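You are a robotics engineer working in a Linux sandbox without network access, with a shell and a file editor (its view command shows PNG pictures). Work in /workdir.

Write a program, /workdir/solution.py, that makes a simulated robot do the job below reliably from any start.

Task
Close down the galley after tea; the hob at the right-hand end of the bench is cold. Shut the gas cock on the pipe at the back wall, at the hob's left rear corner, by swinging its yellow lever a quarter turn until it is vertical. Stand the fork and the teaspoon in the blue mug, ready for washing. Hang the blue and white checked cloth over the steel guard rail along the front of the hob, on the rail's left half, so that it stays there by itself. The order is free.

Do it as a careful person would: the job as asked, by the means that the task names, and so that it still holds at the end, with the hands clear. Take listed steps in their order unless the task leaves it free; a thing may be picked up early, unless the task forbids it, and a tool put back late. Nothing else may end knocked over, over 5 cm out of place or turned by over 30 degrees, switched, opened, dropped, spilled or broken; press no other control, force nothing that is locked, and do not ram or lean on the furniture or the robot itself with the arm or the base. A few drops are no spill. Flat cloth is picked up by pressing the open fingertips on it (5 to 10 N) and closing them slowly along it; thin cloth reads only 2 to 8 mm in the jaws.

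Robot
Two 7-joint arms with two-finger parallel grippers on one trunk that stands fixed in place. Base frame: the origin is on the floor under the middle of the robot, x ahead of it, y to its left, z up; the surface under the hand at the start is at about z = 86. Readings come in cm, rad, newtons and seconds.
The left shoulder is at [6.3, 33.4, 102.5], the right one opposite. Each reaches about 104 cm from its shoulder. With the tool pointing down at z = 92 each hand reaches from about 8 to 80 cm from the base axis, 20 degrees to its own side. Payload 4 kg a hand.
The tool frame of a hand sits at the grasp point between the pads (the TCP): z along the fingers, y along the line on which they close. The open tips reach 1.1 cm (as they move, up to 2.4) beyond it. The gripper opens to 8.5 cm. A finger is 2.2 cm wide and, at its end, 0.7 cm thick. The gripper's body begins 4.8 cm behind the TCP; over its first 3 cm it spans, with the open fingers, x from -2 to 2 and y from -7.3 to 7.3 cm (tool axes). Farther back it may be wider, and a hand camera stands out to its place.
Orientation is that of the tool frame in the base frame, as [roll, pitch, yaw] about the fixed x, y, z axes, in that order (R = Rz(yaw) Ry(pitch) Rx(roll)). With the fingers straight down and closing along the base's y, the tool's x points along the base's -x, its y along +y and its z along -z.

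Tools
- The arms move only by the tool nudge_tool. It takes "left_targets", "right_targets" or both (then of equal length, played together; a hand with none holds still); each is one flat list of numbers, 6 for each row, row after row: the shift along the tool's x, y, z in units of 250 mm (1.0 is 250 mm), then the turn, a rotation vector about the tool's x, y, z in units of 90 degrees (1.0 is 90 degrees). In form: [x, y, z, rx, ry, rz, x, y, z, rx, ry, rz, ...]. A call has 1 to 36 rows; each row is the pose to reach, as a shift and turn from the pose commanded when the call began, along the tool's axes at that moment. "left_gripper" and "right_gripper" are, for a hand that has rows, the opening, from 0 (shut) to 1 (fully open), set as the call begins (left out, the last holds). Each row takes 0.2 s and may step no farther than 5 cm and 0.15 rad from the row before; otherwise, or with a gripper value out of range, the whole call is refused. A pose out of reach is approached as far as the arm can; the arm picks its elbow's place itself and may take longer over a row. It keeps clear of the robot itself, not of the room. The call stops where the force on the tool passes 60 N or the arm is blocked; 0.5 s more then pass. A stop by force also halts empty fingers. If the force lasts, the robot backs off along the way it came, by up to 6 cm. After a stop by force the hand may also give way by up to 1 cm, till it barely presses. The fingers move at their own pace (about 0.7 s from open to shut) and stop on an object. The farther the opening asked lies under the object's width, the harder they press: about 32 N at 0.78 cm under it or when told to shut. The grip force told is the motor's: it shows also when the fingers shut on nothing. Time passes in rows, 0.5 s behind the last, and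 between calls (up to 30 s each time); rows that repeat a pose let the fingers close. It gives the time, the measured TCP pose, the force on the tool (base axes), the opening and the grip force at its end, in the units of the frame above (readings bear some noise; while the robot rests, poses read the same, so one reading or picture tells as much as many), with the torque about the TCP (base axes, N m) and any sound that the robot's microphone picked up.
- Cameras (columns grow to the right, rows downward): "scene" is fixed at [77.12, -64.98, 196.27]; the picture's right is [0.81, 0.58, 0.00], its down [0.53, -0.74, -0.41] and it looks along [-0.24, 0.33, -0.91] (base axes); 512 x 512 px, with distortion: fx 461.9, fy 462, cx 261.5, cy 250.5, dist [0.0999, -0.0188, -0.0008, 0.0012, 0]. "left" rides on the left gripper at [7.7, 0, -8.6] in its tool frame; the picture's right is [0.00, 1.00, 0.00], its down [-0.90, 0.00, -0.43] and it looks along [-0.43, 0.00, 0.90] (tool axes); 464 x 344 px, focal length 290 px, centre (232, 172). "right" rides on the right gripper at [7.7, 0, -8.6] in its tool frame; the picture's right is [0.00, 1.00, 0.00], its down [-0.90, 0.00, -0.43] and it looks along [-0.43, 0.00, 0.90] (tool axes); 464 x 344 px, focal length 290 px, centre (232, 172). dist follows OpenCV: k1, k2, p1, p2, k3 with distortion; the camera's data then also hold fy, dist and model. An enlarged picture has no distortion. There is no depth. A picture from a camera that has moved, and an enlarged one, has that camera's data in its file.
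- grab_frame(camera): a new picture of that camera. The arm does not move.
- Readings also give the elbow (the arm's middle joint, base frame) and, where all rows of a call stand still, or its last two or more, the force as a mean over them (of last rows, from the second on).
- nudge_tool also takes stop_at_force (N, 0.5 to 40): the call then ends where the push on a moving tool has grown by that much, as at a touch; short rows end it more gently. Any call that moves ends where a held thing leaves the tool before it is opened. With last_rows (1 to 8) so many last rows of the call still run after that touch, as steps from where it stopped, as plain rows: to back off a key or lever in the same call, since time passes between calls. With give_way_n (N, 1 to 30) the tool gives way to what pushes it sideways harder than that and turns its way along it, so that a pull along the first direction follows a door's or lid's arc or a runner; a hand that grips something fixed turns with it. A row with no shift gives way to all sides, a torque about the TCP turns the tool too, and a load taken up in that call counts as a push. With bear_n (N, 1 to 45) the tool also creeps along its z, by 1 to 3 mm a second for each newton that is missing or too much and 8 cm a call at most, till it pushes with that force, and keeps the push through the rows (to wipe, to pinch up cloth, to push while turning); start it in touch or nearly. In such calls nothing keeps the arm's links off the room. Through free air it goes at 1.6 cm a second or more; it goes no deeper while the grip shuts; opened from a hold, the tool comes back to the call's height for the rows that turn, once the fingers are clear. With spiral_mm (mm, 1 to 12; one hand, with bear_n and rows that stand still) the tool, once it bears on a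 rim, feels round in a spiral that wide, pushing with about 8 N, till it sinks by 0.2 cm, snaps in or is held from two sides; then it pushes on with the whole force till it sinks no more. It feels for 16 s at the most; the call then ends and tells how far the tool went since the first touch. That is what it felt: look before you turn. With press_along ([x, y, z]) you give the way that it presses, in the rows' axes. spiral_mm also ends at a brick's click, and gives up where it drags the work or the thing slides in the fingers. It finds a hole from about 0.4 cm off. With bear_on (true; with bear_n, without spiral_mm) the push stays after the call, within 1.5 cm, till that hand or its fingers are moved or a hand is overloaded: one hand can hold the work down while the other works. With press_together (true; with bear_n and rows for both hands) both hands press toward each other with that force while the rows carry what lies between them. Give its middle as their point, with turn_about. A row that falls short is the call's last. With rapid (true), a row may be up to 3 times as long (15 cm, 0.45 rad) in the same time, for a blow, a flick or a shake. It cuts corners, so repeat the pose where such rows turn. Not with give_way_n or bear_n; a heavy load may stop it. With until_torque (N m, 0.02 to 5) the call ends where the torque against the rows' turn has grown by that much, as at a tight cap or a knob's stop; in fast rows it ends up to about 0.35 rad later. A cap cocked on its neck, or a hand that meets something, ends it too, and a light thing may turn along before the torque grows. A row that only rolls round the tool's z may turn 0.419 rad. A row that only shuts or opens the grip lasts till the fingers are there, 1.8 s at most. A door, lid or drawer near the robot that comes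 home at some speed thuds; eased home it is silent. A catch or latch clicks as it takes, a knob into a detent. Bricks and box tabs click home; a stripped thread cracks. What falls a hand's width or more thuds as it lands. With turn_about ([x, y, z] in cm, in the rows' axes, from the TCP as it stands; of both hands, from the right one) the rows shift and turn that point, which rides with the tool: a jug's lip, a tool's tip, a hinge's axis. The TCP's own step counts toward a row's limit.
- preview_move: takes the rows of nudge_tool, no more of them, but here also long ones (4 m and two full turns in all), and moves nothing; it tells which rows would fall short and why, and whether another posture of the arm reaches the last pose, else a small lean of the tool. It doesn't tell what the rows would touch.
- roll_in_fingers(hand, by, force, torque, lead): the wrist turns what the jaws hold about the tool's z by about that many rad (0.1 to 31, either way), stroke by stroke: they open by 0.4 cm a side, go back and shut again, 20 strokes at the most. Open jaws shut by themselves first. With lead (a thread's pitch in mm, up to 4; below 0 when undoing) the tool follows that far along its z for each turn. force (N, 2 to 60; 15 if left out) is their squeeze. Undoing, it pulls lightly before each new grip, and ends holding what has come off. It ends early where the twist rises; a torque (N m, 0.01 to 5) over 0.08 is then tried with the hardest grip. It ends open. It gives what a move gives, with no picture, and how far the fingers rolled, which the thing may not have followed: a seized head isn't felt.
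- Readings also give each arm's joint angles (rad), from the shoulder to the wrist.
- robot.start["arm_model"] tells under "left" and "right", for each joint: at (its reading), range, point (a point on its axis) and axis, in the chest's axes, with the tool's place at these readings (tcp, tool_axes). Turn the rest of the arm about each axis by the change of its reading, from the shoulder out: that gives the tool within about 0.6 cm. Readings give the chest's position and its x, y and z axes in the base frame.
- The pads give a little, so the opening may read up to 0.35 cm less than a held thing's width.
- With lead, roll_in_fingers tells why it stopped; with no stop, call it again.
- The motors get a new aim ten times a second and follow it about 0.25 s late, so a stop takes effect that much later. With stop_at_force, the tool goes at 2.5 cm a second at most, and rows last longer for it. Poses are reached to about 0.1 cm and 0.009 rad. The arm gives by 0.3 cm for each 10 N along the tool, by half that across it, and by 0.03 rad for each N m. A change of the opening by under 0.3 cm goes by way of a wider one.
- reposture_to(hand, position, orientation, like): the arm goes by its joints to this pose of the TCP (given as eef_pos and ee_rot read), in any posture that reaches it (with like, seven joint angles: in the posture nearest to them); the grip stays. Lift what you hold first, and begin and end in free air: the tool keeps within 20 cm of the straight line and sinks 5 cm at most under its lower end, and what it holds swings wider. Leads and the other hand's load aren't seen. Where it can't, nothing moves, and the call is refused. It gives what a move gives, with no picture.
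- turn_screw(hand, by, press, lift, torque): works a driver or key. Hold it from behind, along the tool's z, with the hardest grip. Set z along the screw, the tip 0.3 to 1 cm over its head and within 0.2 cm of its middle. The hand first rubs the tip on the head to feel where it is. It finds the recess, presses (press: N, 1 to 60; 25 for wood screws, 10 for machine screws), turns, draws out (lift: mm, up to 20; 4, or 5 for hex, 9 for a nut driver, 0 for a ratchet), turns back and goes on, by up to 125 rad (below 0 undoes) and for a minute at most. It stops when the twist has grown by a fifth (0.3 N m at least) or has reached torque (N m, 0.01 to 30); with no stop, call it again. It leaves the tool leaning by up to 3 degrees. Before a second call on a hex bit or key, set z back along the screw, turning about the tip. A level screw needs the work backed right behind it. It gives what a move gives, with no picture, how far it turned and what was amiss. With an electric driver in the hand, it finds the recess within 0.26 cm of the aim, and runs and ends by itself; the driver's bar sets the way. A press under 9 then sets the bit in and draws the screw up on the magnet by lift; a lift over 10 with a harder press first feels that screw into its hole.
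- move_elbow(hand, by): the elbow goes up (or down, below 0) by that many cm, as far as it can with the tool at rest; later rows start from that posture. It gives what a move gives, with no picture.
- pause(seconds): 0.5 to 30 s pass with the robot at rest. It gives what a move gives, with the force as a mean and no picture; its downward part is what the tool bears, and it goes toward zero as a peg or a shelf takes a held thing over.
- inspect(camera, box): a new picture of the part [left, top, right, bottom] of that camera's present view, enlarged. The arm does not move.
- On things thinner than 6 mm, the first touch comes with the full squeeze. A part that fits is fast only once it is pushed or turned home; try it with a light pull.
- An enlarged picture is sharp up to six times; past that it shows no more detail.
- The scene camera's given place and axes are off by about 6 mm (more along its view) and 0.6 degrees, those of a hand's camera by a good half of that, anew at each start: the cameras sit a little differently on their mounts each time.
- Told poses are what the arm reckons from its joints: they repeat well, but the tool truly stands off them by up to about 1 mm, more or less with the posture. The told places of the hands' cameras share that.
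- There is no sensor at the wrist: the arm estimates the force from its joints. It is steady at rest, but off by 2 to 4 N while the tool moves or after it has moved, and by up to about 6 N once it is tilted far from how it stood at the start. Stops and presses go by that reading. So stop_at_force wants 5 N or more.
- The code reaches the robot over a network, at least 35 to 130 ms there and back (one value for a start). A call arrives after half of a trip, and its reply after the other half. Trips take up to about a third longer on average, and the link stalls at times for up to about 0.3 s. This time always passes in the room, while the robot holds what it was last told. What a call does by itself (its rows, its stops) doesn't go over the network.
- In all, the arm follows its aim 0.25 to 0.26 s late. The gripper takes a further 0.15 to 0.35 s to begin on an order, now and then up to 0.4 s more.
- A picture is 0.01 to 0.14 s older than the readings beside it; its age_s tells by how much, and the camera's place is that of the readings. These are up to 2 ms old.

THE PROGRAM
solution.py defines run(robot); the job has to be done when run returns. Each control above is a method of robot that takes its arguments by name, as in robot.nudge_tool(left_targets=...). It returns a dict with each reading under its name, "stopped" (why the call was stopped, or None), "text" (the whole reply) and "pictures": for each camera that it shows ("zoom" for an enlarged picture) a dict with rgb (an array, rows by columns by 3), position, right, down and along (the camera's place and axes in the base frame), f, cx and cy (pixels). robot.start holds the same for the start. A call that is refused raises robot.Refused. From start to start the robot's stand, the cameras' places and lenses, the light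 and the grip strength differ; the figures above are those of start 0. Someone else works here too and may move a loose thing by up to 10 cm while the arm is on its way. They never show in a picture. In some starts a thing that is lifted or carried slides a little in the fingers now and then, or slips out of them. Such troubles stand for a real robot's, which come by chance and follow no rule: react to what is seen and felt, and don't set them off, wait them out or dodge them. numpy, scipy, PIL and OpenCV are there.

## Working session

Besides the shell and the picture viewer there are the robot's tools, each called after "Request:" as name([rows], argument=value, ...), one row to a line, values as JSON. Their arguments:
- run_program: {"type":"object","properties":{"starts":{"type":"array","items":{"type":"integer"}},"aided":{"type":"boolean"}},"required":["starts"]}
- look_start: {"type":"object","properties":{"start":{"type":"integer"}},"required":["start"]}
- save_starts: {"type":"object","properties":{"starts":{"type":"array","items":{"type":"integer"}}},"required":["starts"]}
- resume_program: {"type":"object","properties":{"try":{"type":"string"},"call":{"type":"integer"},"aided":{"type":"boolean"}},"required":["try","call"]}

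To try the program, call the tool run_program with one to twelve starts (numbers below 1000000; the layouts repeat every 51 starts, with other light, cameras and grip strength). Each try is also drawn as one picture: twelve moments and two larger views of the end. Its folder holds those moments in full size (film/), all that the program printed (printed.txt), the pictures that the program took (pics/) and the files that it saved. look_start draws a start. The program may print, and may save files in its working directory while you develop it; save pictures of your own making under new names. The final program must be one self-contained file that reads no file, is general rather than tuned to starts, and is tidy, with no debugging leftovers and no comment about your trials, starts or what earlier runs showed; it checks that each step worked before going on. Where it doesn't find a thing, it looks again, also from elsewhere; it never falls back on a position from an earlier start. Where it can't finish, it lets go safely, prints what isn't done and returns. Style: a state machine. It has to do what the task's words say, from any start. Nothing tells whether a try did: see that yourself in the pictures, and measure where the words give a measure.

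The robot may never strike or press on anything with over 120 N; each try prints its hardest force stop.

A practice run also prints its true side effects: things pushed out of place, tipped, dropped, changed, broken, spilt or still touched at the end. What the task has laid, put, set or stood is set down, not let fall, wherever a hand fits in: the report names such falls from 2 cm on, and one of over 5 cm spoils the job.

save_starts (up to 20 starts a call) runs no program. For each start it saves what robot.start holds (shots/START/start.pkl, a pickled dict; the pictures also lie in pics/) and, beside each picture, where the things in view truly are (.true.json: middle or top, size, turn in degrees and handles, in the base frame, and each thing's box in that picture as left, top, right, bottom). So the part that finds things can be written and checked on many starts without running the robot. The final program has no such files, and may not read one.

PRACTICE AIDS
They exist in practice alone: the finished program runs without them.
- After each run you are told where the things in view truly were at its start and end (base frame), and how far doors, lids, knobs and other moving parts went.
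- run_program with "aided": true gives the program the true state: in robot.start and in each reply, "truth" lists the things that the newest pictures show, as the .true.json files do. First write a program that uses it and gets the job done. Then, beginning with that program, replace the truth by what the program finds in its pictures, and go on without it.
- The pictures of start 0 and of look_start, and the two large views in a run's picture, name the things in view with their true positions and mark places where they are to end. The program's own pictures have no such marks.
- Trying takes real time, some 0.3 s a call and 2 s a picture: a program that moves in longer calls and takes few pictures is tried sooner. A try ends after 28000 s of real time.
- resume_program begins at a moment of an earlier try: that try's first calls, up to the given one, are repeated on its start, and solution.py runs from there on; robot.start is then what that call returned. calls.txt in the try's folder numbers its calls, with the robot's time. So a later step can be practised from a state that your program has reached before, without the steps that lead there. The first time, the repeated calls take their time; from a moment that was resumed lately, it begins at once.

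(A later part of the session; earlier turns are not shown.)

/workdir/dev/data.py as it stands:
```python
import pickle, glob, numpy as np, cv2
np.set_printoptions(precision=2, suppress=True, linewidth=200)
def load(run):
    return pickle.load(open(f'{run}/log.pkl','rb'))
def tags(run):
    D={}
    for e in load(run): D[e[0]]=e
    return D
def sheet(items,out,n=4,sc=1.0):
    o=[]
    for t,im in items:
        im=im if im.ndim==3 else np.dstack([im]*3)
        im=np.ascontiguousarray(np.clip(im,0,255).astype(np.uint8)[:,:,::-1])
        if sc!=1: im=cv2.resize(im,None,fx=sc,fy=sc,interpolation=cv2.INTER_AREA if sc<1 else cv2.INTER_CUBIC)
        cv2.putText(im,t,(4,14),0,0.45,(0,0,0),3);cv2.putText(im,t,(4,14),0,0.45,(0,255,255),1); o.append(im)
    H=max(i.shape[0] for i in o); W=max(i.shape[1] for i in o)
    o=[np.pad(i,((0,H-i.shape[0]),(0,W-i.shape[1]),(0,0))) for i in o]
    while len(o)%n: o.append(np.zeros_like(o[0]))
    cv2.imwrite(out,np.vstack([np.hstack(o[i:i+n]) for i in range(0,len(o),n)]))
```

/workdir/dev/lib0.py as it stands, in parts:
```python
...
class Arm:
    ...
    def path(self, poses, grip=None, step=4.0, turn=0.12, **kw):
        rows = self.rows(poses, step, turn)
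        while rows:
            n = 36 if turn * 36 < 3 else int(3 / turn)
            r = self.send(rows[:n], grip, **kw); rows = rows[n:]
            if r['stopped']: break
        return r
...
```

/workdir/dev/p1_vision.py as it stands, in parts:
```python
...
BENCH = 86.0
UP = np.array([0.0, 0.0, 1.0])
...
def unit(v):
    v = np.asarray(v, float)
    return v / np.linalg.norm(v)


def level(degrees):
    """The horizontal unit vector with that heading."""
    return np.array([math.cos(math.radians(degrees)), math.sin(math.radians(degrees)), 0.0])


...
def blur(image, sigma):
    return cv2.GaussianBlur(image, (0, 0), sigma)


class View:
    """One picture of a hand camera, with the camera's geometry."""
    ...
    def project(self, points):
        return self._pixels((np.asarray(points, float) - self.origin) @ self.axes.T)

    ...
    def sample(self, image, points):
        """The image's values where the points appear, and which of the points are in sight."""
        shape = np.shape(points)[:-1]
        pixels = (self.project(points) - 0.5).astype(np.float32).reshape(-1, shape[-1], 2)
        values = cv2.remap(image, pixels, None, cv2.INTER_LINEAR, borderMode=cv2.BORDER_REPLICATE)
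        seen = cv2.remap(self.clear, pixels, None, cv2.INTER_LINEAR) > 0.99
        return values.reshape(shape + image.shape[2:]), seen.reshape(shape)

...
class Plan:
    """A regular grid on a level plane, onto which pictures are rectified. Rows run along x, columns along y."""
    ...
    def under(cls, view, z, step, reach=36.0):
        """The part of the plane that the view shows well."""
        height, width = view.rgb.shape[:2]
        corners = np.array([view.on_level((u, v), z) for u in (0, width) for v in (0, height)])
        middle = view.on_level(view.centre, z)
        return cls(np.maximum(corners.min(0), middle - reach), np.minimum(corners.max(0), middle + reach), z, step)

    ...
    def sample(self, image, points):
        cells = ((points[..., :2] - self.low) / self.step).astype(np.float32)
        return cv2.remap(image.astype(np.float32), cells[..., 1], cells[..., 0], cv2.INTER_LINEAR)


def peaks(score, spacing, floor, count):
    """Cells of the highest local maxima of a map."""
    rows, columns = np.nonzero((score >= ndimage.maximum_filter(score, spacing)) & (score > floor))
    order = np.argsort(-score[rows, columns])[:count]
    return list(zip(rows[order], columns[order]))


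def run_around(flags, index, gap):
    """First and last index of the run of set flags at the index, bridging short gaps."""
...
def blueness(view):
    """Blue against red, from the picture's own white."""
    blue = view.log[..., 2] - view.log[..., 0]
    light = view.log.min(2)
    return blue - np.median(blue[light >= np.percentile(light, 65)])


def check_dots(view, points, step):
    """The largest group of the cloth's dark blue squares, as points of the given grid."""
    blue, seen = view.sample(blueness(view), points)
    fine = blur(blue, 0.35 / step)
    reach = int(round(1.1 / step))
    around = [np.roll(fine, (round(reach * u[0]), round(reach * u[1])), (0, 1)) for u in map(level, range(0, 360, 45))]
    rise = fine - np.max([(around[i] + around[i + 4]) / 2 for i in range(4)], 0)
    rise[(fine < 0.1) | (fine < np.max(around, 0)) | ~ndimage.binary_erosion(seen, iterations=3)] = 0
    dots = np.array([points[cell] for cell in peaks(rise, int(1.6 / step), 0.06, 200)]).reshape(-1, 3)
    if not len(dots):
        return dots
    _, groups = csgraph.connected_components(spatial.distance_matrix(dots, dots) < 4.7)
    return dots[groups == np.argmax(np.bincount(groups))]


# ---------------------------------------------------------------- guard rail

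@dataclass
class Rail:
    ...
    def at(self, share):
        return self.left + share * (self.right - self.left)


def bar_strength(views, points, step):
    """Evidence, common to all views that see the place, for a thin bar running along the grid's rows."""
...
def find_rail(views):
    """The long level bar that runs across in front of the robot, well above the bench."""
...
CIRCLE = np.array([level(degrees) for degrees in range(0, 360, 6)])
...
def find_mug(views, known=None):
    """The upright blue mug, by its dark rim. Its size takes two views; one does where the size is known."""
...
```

View /workdir/dev/s1.png

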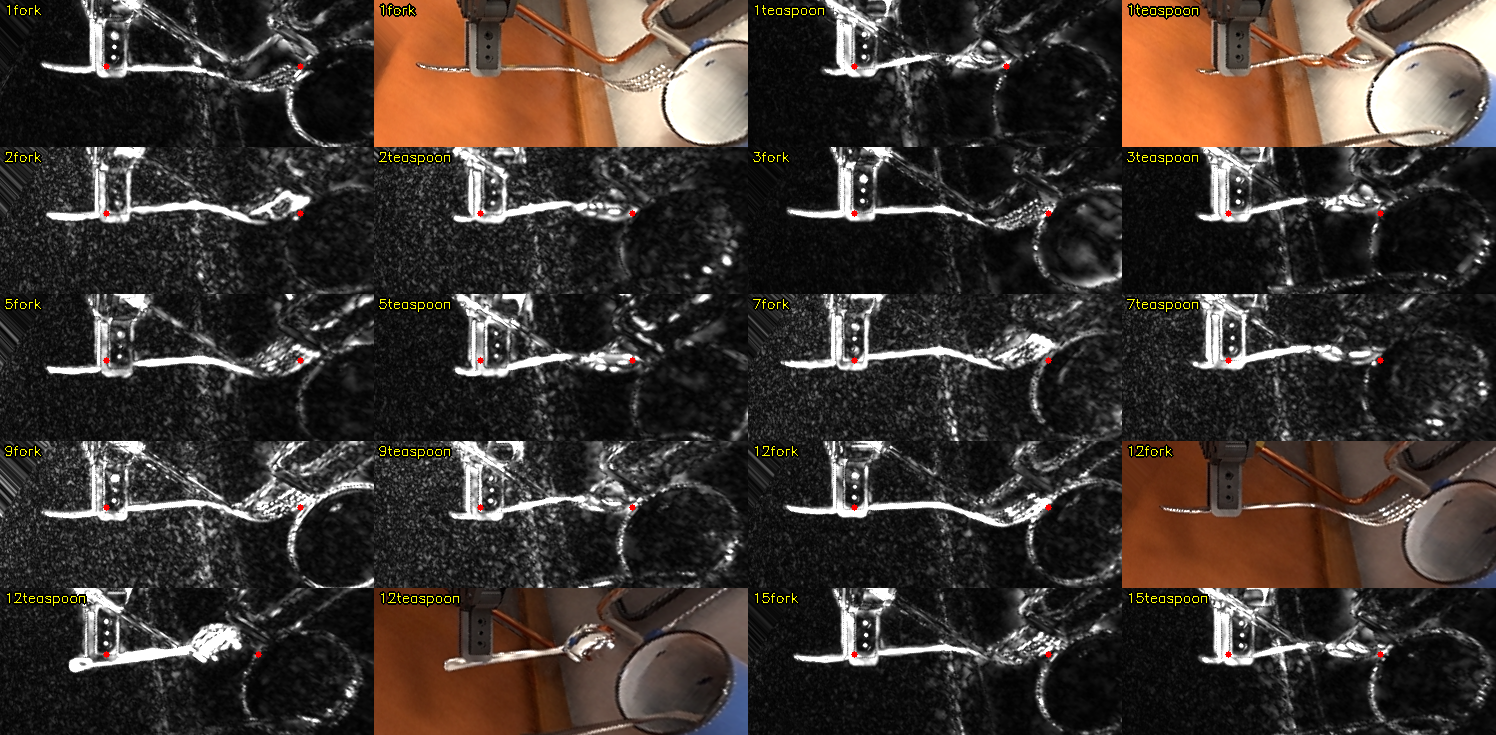

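```bash
cd /workdir/dev; cat >> p1_vision.py <<'E'


# ---------------------------------------------------------------- changes between two pictures

def fine_change(before, after):
    """What is new and thin in the second of two pictures from one place; soft shadows and exposure drop out."""
    change = blur(after.log - before.log, 0.6)
    soft = cv2.medianBlur(np.clip(change * 60 + 128.5, 0, 255).astype(np.uint8), 17).astype(np.float32)
    change = np.abs(change - (soft - 128) / 60).max(2)
    return np.clip(change - 1.5 * np.median(change), 0, 0.3)


def held_handle(before, after, pinch, tool, stub, length):
    """How a held handle lies in the tool's x-z plane: its pivot in degrees and the stub that juts out behind."""
    change = fine_change(before, after)
    reach = np.concatenate([np.arange(0.4 - stub, -1.5, 0.15), np.arange(2.0, 0.65 * length - stub, 0.15)])
    offsets, pivots = np.arange(-1.8, 1.81, 0.1), np.arange(-40, 41)

    def evidence(degrees, reach):
        along = -math.cos(math.radians(degrees)) * tool[:, 0] + math.sin(math.radians(degrees)) * tool[:, 2]
        values, _ = after.sample(change, pinch + offsets[:, None, None] * tool[:, 2] + reach[None, :, None] * along)
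        return values[7:-7] - (values[:-14] + values[14:]) / 2

    scores = np.array([evidence(degrees, reach).mean(1) for degrees in pivots])
    turn, offset = np.unravel_index(np.argmax(scores), scores.shape)
    if scores.max() < 0.06:
        return None
    behind = np.arange(1.2, stub + 3, 0.1)
    rows = evidence(pivots[turn], -behind)[max(offset - 3, 0):offset + 4].max(0)
    last = np.argmax(np.cumsum(rows - 0.4 * scores.max()))
    return float(pivots[turn]), float(behind[last]), round(float(scores.max()),2), round(offsets[offset+7],1)


def new_in_mug(before, after, mug):
    """The share of the mug's mouth in which the second picture shows something new."""
    mouth = mug.rim + np.linspace(0.2, 0.8, 16)[:, None, None] * mug.radius * CIRCLE
    values, _ = after.sample(fine_change(before, after), mouth)
    return float((values > 0.1).mean())
E
cat > t_held.py <<'E'
import sys,time; sys.path.insert(0,'/workdir/dev')
from data import *
from p1_vision import *
it=[]
for s in (1,2,3,5,7,9,12,15):
  D=tags(f'/workdir/runs/010_start{s}')
  def V(t): return View(D[t][1],D[t][5] if t[0]!='M' else 8.5)
  m=find_mug([V('V3'),V('V4'),V('M0fork')]); print(s,m.rim,m.radius)
  for n,stub,L in [('fork',5,19.5),('teaspoon',2.6,14)]:
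    p,R=D['M1'+n][3:5]; t0=time.time()
    print('  ',n,held_handle(V('M0'+n),V('M1'+n),p+2.0*R[:,2],R,stub,L), D['M1'+n][2][n]['tilt'],'neg',held_handle(V('M0fork'),V('M3'),p+2.0*R[:,2],R,stub,L),round(time.time()-t0,2))
  print('  in',[round(new_in_mug(V(a),V(b),m),3) for a,b in (('M0fork','M0teaspoon'),('M0teaspoon','M3'),('M0fork','M1fork'),('M0teaspoon','M1teaspoon'))])
  for a,b in (('M0fork','M0teaspoon'),('M0teaspoon','M3')): it.append((str(s),fine_change(V(a),V(b))[100:260,120:320]*800))
sheet(it,'s1.png',8,1)
E
python3 t_held.py
```

```text
1 [ 83.88 -13.7   94.23] 4.307753757845505
   fork (1.0, 4.900000000000003, 0.26, np.float64(0.1)) 63 neg None 0.11
   teaspoon (-8.0, 2.500000000000001, 0.22, np.float64(0.1)) 57 neg None 0.09
  in [0.029, 0.079, 0.006, 0.004]
2 [ 83.87 -18.94  94.29] 4.190651675034342
   fork (-4.0, 4.600000000000003, 0.25, np.float64(-0.1)) 58 neg None 0.12
   teaspoon (-8.0, 2.1000000000000005, 0.26, np.float64(0.1)) 58 neg None 0.11
  in [0.022, 0.046, 0.001, 0.004]
3 [ 83.75 -23.99  94.09] 4.211386954063873
   fork (-1.0, 5.100000000000003, 0.28, np.float64(-0.2)) 62 neg None 0.09
   teaspoon (-9.0, 2.4000000000000012, 0.24, np.float64(-0.1)) 56 neg None 0.08
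  in [0.186, 0.08, 0.144, 0.005]
5 [ 84.43 -18.73  92.89] 4.323015881973958
   fork (-6.0, 4.600000000000003, 0.25, np.float64(0.4)) 58 neg None 0.12
   teaspoon (-8.0, 2.000000000000001, 0.23, np.float64(0.5)) 58 neg None 0.1
  in [0.087, 0.16, 0.0, 0.006]
7 [ 84.09 -13.87  94.55] 4.246959522690954
   fork (-5.0, 5.600000000000004, 0.27, np.float64(-0.1)) 58 neg None 0.11
   teaspoon (-9.0, 2.9000000000000012, 0.25, np.float64(-0.1)) 58 neg None 0.1
  in [0.047, 0.148, 0.008, 0.014]
9 [ 84.25 -24.36  93.39] 4.450381696676589
   fork (-4.0, 4.900000000000003, 0.26, np.float64(0.2)) 58 neg None 0.08
   teaspoon (-9.0, 2.4000000000000012, 0.22, np.float64(0.3)) 57 neg None 0.09
  in [0.043, 0.074, 0.009, 0.002]
12 [ 83.99 -23.85  93.55] 4.295643587478063
   fork (-2.0, 5.200000000000004, 0.26, np.float64(0.0)) 61 neg None 0.11
   teaspoon (-8.0, 2.9000000000000012, 0.23, np.float64(0.3)) 99 neg None 0.1
  in [0.121, 0.163, 0.051, 0.028]
15 [ 83.88 -23.84  94.01] 4.264718832673694
   fork (-4.0, 4.600000000000003, 0.26, np.float64(0.0)) 58 neg None 0.09
   teaspoon (-8.0, 2.3000000000000007, 0.22, np.float64(0.1)) 57 neg None 0.09
  in [0.041, 0.087, 0.0, 0.004]
```

View /workdir/dev/s1.png

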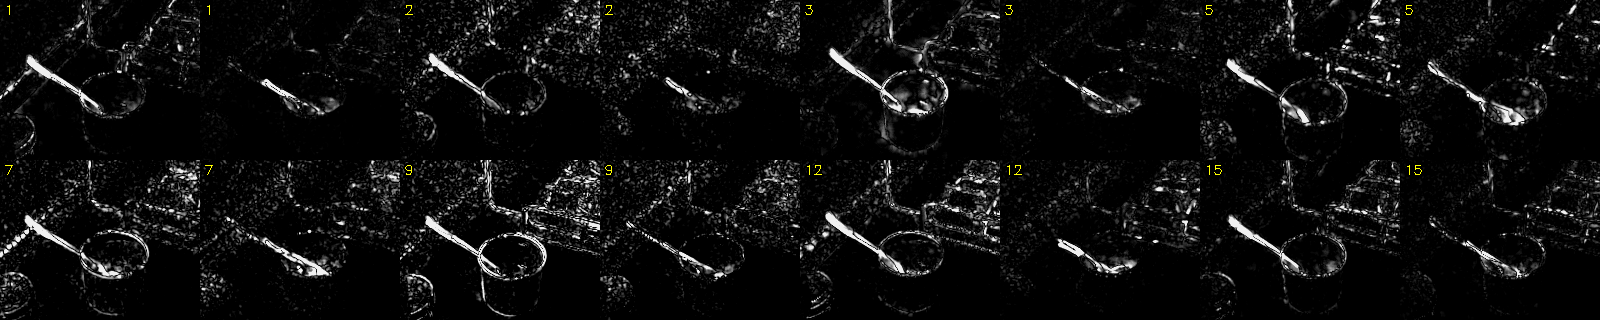

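```bash
cd /workdir/dev; python3 - <<'E'
s=open('p1_vision.py').read()
i=s.index('def new_in_mug(')
s=s[:i]+'''def new_handle(before, after, mug):
    """How plainly the second picture shows a new handle that leans on the mug's rim from inside."""
    change = fine_change(before, after)
    best = 0.0
    for outward in CIRCLE:
        for run in (0.9, 1.2, 1.5):
            along = unit(run * mug.radius * outward + mug.rim - mug.foot)
            aside = unit(np.cross(along, mug.rim - after.origin))
            line = mug.rim + 0.9 * mug.radius * outward + np.arange(-2.5, 3.0, 0.15)[:, None] * along
            values, _ = after.sample(change, line + np.arange(-1.6, 1.61, 0.1)[:, None, None] * aside)
            best = max(best, float((values[9:-9] - (values[:-18] + values[18:]) / 2).mean(1).max()))
    return best


def hanging_length(view, pinch):
    """How far a pinched cloth hangs down."""
    aside = unit(np.cross(UP, pinch - view.origin))
    points = pinch - np.arange(0, 38, 0.2)[:, None, None] * UP + np.arange(-14, 14, 0.2)[None, :, None] * aside
    dots = check_dots(view, points, 0.2)
    return float(pinch[2] - dots[:, 2].min()) if len(dots) >= 5 else None, len(dots)


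def cloth_over_rail(first, second, rail):
    """Where along the rail, as a share of it, the cloth hangs over; None if it does not."""
    plan = Plan.under(first, rail.left[2] - 2, 0.2)
    dots = check_dots(first, plan.points, plan.step)
    if len(dots) < 5:
        return None
    span = rail.right - rail.left
    share = float(np.median((dots - rail.left) @ span / (span @ span)))
    depths = (dots - rail.left) @ rail.inward
    patch = rail.at(share) + np.arange(-2, 2.1, 0.2)[:, None, None] * rail.inward + np.arange(-5, 5.1, 0.2)[None, :, None] * unit(span)
    blues = [blueness(view) for view in (first, second)]
    drops = np.arange(-2.0, rail.left[2] - BENCH, 0.5)
    agreement = []
    for drop in drops:
        patterns = [view.sample(blue, patch - drop * UP)[0] for view, blue in zip((first, second), blues)]
        agreement.append(np.corrcoef([(pattern - blur(pattern, 6)).ravel() for pattern in patterns])[0, 1])
    return round(share,2), np.round([depths.min(), depths.max()],1), len(dots), drops[np.argmax(agreement)], np.round(agreement[::2],2)
'''
open('p1_vision.py','w').write(s)
E
cat > t_held.py <<'E'
import sys,time; sys.path.insert(0,'/workdir/dev')
from data import *
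from p1_vision import *
it=[]
for s in (1,2,3,5,7,9,12,15):
  D=tags(f'/workdir/runs/010_start{s}')
  def V(t): return View(D[t][1],D[t][5] if t[0]!='M' and t!='C3' else 8.5)
  m=find_mug([V('V3'),V('V4'),V('M0fork')]); t0=time.time()
  print(s,'in',[round(new_handle(V(a),V(b),m),3) for a,b in (('M0fork','M0teaspoon'),('M0teaspoon','M3'),('M0fork','M1fork'),('M0teaspoon','M1teaspoon'))],round(time.time()-t0,2))
  print('  hang',hanging_length(V('C3'),D['C3'][3]-[0,0,2.4]),(D['C3'][3][2]-2.4-np.array(D['C3'][2]['dish cloth']['corners'])[:,2].min()).round(1))
  r=find_rail([V(t) for t in ['V1','R2','R4','R3','R1']]); print('  ',cloth_over_rail(V('E1'),V('E2'),r))
E
python3 t_held.py| sed 's/np.float64//g; s/array//g'
```

```text
1 in [0.26, 0.213, 0.139, 0.069] 0.26
  hang (21.400000000000006, 20) 16.5
   (0.22, ([-3.6,  5. ]), 14, (-1.0), ([ 0.5 ,  0.73,  0.57,  0.23,  0.15,  0.24,  0.22, -0.01, -0.23, -0.36]))
2 in [0.208, 0.159, 0.088, 0.193] 0.26
  hang (20.0, 20) 16.4
   (0.23, ([-3.2,  5.4]), 10, (-1.0), ([ 0.55,  0.82,  0.6 ,  0.19,  0.03,  0.02,  0.05,  0.03, -0.09, -0.23]))
3 in [0.233, 0.124, 0.254, 0.12] 0.29
  hang (19.799999999999997, 21) 16.5
   (0.22, ([-4.1,  5.8]), 19, (-0.5), ([ 0.13,  0.44,  0.53,  0.35,  0.32,  0.42,  0.45,  0.35,  0.18,  0.04, -0.08]))
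5 in [0.29, 0.247, 0.185, 0.169] 0.25
  hang (25.60000000000001, 23) 16.7
   (0.22, ([-4.7,  5.7]), 13, (4.5), ([-0.03,  0.18,  0.46,  0.44,  0.38,  0.42,  0.5 ,  0.5 ,  0.33,  0.1 , -0.04]))
7 in [0.197, 0.211, 0.149, 0.12] 0.24
  hang (20.0, 19) 16.4
   (0.26, ([-4.7,  2.5]), 12, (-1.0), ([0.61, 0.96, 0.74, 0.36, 0.11, 0.1 , 0.15, 0.18, 0.25, 0.36]))
9 in [0.222, 0.254, 0.254, 0.209] 0.27
  hang (19.200000000000003, 17) 16.6
   (0.22, ([-3.9,  6.1]), 17, (0.0), ([0.1 , 0.52, 0.71, 0.45, 0.3 , 0.4 , 0.44, 0.36, 0.25, 0.14, 0.06]))
12 in [0.221, 0.207, 0.18, 0.143] 0.22
  hang (19.400000000000006, 20) 16.1
   (0.24, ([-3.9,  6.2]), 12, (-0.5), ([0.26, 0.66, 0.72, 0.47, 0.46, 0.44, 0.28, 0.18, 0.2 , 0.24]))
15 in [0.253, 0.187, 0.162, 0.119] 0.24
  hang (21.400000000000006, 21) 16.5
   (0.2, ([-4.7,  4.7]), 11, (0.0), ([ 0.31,  0.66,  0.78,  0.54,  0.29,  0.21,  0.17,  0.17,  0.11,  0.07, -0.01]))
```

```bash
cd /workdir/dev; python3 - <<'E'
s=open('p1_vision.py').read()
i=s.index('def hanging_length(')
s=s[:i]+'''def hanging_length(view, pinch):
    """How far a pinched cloth hangs down."""
    aside = unit(np.cross(UP, pinch - view.origin))
    points = pinch - np.arange(0, 38, 0.2)[:, None, None] * UP + np.arange(-14, 14, 0.2)[None, :, None] * aside
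    depths = np.sort(pinch[2] - check_dots(view, points, 0.2)[:, 2])
    return float(min(depths[-1], depths[-3] + 2.0)) if len(depths) >= 5 else None


def cloth_over_rail(views, rail):
    """The stretch of the rail, in shares of its length, that is hidden by cloth hanging down on both sides."""
    step, span = 0.25, rail.right - rail.left
    shares = np.arange(0, 0.75, step / np.linalg.norm(span))
    strip = rail.left + np.arange(-4, 4.01, step)[:, None, None] * rail.inward + shares[None, :, None] * span
    strength, enough = bar_strength(views, strip, step)
    strength = ndimage.uniform_filter1d(strength[13:20].max(0), 5)
    hidden = (strength < 0.4 * np.percentile(strength, 85)) & enough[16]
    plans = [Plan.under(view, rail.left[2] - 2, 0.2) for view in views]
    dots = np.vstack([check_dots(view, plan.points, plan.step) for view, plan in zip(views, plans)])
    if len(dots) < 8:
        return None
    depths = (dots - rail.left) @ rail.inward
    middle = np.median((dots - rail.left) @ span / (span @ span))
    run = run_around(hidden, np.argmin(np.abs(shares - middle)), 6)
    cloth_over_rail.why = strength, np.round([depths.min(), depths.max()], 1)
    if run is None or (run[1] - run[0]) * step < 3 or depths.min() > -1.5 or depths.max() < 1.5:
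        return None
    return shares[run[0]], shares[run[1]]
'''
open('p1_vision.py','w').write(s)
E
cat > t_held.py <<'E'
import sys,time; sys.path.insert(0,'/workdir/dev')
from data import *
from p1_vision import *
it=[]
for s in (1,2,3,5,7,9,12,15):
  D=tags(f'/workdir/runs/010_start{s}')
  def V(t): return View(D[t][1],D[t][5] if t[0]!='M' and t!='C3' else 8.5)
  print(s,'hang',hanging_length(V('C3'),D['C3'][3]-[0,0,2.4]))
  r=find_rail([V(t) for t in ['V1','R2','R4','R3','R1']]); print('  ',np.round(cloth_over_rail([V('E1'),V('E2')],r) or 0,2),cloth_over_rail.why[1],(cloth_over_rail.why[0][::4]*100).astype(int),cloth_over_rail([V('V1'),V('R1')],r))
E
python3 t_held.py| sed 's/np.float64//g; s/array//g'
```

```text
1 hang 20.60000000000001
   0 [-3.6  5.6] [78 71 82 60 30 33 33 48 51 28 47 50 31 29 19  5 10 35 89 89 80 78 66 80 92 88 88 86 86 89 89 87 83 84 48  0] None
2 hang 20.0
   0 [-3.2  5.9] [50 55 80 81 70 30 10 23 60 47 42 55 28 24 30 14 27 53 88 82 69 54 60 71 73 70 66 68 68 69 76 89 96 86 65  8] None
3 hang 19.799999999999997
   0 [-4.1  6.6] [ 68  78 113 108  60  14  14  20  28  52  64  65  67  60  61  78  77  60  97 114 101  84  92 106 116 113 107 101  98  98 105 118 124 118  45   0] None
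5 hang 25.60000000000001
   0 [-4.7  6.8] [73 76 83 80 57 24 20 12 21 42 54 54 53 60 71 75 63 55 63 58 65 76 76 71 68 65 65 67 70 76 78 72 65 39  0  0] None
7 hang 19.599999999999994
   [0.11 0.32] [-4.7  2.5] [ 66  74 102 109  99  47  27  41  36  29  27  21  27  36  28  32  49  48  88 108 107 104  94  99 113 115 113 114 117 119 121 121 113 102  92  24] None
9 hang 19.200000000000003
   0 [-3.9  7.1] [ 77  75  82  75  39  11  18  40  50  66  74  70  66  66  63  79  83  59  70  87  80  74  85  90  80  81  89  98 100 101 107 116 121  74   0   0] None
12 hang 19.400000000000006
   0 [-3.9  6.8] [59 66 93 98 97 48 29 37 28 35 37 41 52 50 44 49 56 87 96 97 94 76 81 87 74 69 68 67 69 72 80 94 92 80 43  0] None
15 hang 20.799999999999997
   0 [-4.7  5.5] [ 63  70  82  73  38  18  16  32  64  58  56  55  48  44  40  38  57  87  96  90  73  58  75  81  74  73  72  70  71  78  88 105 113 106  20] None
```

```bash
cd /workdir/dev; cat > /tmp/a.py <<'E'
import sys; sys.path.insert(0,'/workdir/dev')
from data import *
from p1_vision import *
it=[]
for s in (1,5,9,3):
    D=tags(f'/workdir/runs/010_start{s}')
    v=View(D['C3'][1],8.5); pinch=D['C3'][3]-[0,0,2.4]
    aside = unit(np.cross(UP, pinch - v.origin))
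    points = pinch - np.arange(0, 38, 0.2)[:, None, None] * UP + np.arange(-14, 14, 0.2)[None, :, None] * aside
    im=v.rgb.copy()
    for p in v.project(check_dots(v,points,.2)): cv2.circle(im,(int(p[0]),int(p[1])),1,(0,255,0),-1)
    it.append((f'{s}C3',cv2.resize(im[80:252,140:372],None,fx=1.8,fy=1.8)))
    it.append((f'{s}C4',cv2.resize(D['C4'][1]['rgb'][140:255,160:315],None,fx=2.7,fy=2.7)))
    for t in ('E1','E2'): it.append((f'{s}{t}',cv2.resize(D[t][1]['rgb'][70:242,116:348],None,fx=1.8,fy=1.8)))
sheet(it,'s1.png',4,1)
E
python3 /tmp/a.py
```

```text
(no output)
```

View /workdir/dev/s1.png

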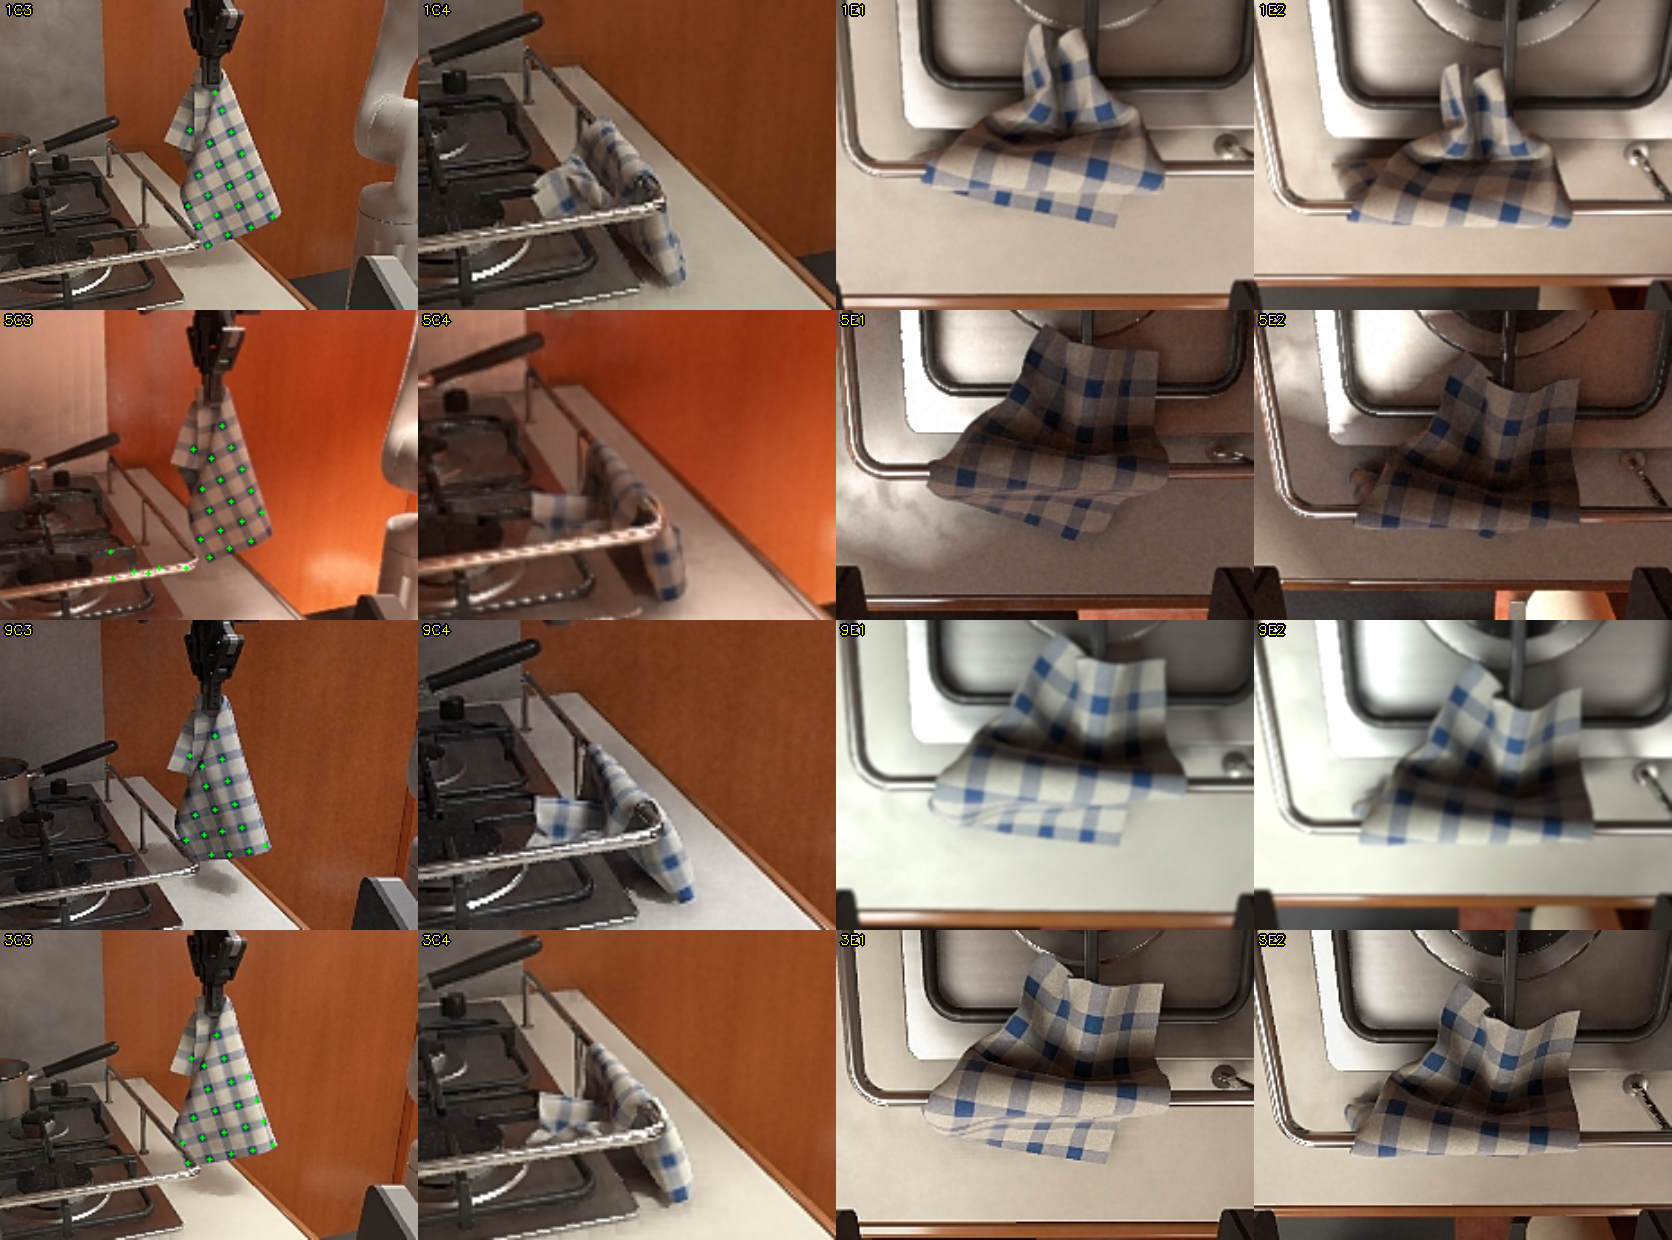

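```bash
cd /workdir/dev; python3 - <<'E'
s=open('p1_vision.py').read()
i=s.index('def check_dots('); j=s.index('# ---------------------------------------------------------------- guard rail')
s=s[:i]+'''def check_dots(view, points, step):
    """The largest group of the cloth's dark blue squares, as points of the given grid."""
    colours, seen = view.sample(np.dstack([blueness(view), view.log[..., 0]]), points)
    colours = blur(colours, 0.35 / step)
    shifts = [np.round(level(degrees)[:2] * 1.1 / step).astype(int) for degrees in range(0, 360, 45)]
    around = np.array([np.roll(colours, shift, (0, 1)) for shift in shifts])
    (blue, red), (blue_around, red_around) = np.moveaxis(colours, -1, 0), np.moveaxis(around, -1, 0)
    rise = blue - ((blue_around[:4] + blue_around[4:]) / 2).max(0)
    rise *= (blue > 0.1) & (blue > blue_around.max(0)) & (red < np.median(red_around, 0)) & ndimage.binary_erosion(seen, iterations=3)
    dots = np.array([points[cell] for cell in peaks(rise, int(1.6 / step), 0.06, 200)]).reshape(-1, 3)
    if not len(dots):
        return dots
    _, groups = csgraph.connected_components(spatial.distance_matrix(dots, dots) < 4.7)
    return dots[groups == np.argmax(np.bincount(groups))]


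'''+s[j:]
i=s.index('def cloth_over_rail(')
s=s[:i]+'''def cloth_over_rail(views, rail):
    """Where the cloth hangs over the rail, as a share of the rail's length; None if it does not.

    The two views stand a little apart along the rail, so that the checks agree only at their true height.
    """
    plans = [Plan.under(view, rail.left[2] - 2, 0.2) for view in views]
    dots = np.vstack([check_dots(view, plan.points, plan.step) for view, plan in zip(views, plans)])
    if len(dots) < 8:
        return None
    span = rail.right - rail.left
    share, depths = float(np.median((dots - rail.left) @ span / (span @ span))), (dots - rail.left) @ rail.inward
    patch = rail.at(share) + np.arange(-1.5, 1.6, 0.2)[:, None, None] * rail.inward + np.arange(-6, 6.1, 0.2)[None, :, None] * unit(span)
    blues = [blueness(view) for view in views]

    def agreement(z):
        patterns = [view.sample(blue, patch + (z - rail.left[2]) * UP)[0] for view, blue in zip(views, blues)]
        return np.corrcoef([(pattern - cv2.blur(pattern, (15, 1))).ravel() for pattern in patterns])[0, 1]

    height = max(np.arange(BENCH, rail.left[2] + 4, 0.5), key=agreement)
    cloth_over_rail.why = np.round([share, depths.min(), depths.max(), height, agreement(height)], 2)
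    on_top = height > rail.left[2] - 1.5 and agreement(height) > 0.6
    return share if on_top and depths.min() < -0.8 and depths.max() > 0.8 else None
'''
s=s.replace('''def largest(mask):
    labels, count = ndimage.label(mask)
    return labels == 1 + np.argmax(np.bincount(labels.ravel())[1:]) if count else mask
''','')
open('p1_vision.py','w').write(s)
E
cat > t_held.py <<'E'
import sys,time; sys.path.insert(0,'/workdir/dev')
from data import *
from p1_vision import *
it=[]
for s in (1,2,3,5,7,9,12,15):
  D=tags(f'/workdir/runs/010_start{s}')
  def V(t): return View(D[t][1],D[t][5] if t[0]!='M' and t!='C3' else 8.5)
  print(s,'hang',hanging_length(V('C3'),D['C3'][3]-[0,0,2.4]),[len(check_dots(V(t),Plan.under(V(t),86.3,.2).points,.2)) for t in ('V1','V2','V3','V4','R4','C1','C2','E1','E2')])
  r=find_rail([V(t) for t in ['V1','R2','R4','R3','R1']]); print('  ',np.round(cloth_over_rail([V('E1'),V('E2')],r) or 0,2),cloth_over_rail.why)
E
python3 t_held.py| sed 's/np.float64//g; s/array//g'
```

```text
1 hang 20.60000000000001 [56, 40, 3, 4, 1, 61, 24, 14, 12]
   0.22 [ 0.22 -3.55  5.64 95.    0.84]
2 hang 20.0 [63, 54, 4, 3, 0, 62, 29, 10, 10]
   0.23 [ 0.23 -3.17  5.86 94.5   0.89]
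3 hang 19.799999999999997 [64, 57, 2, 4, 1, 61, 29, 19, 15]
   0.22 [ 0.22 -4.14  6.56 94.5   0.7 ]
5 hang 21.200000000000003 [63, 61, 3, 3, 1, 62, 30, 17, 15]
   0.22 [ 0.22 -4.71  6.84 93.5   0.66]
7 hang 19.599999999999994 [57, 47, 3, 3, 1, 62, 30, 12, 8]
   0.26 [ 0.26 -4.72  2.48 94.5   0.95]
9 hang 19.200000000000003 [64, 57, 3, 3, 0, 62, 30, 18, 14]
   0.22 [ 0.22 -3.91  7.12 94.5   0.81]
12 hang 19.400000000000006 [64, 57, 1, 3, 0, 62, 30, 14, 12]
   0.23 [ 0.23 -3.85  6.79 94.5   0.88]
15 hang 20.799999999999997 [64, 56, 2, 4, 1, 62, 29, 13, 11]
   0.23 [ 0.23 -4.73  5.51 94.5   0.88]
```

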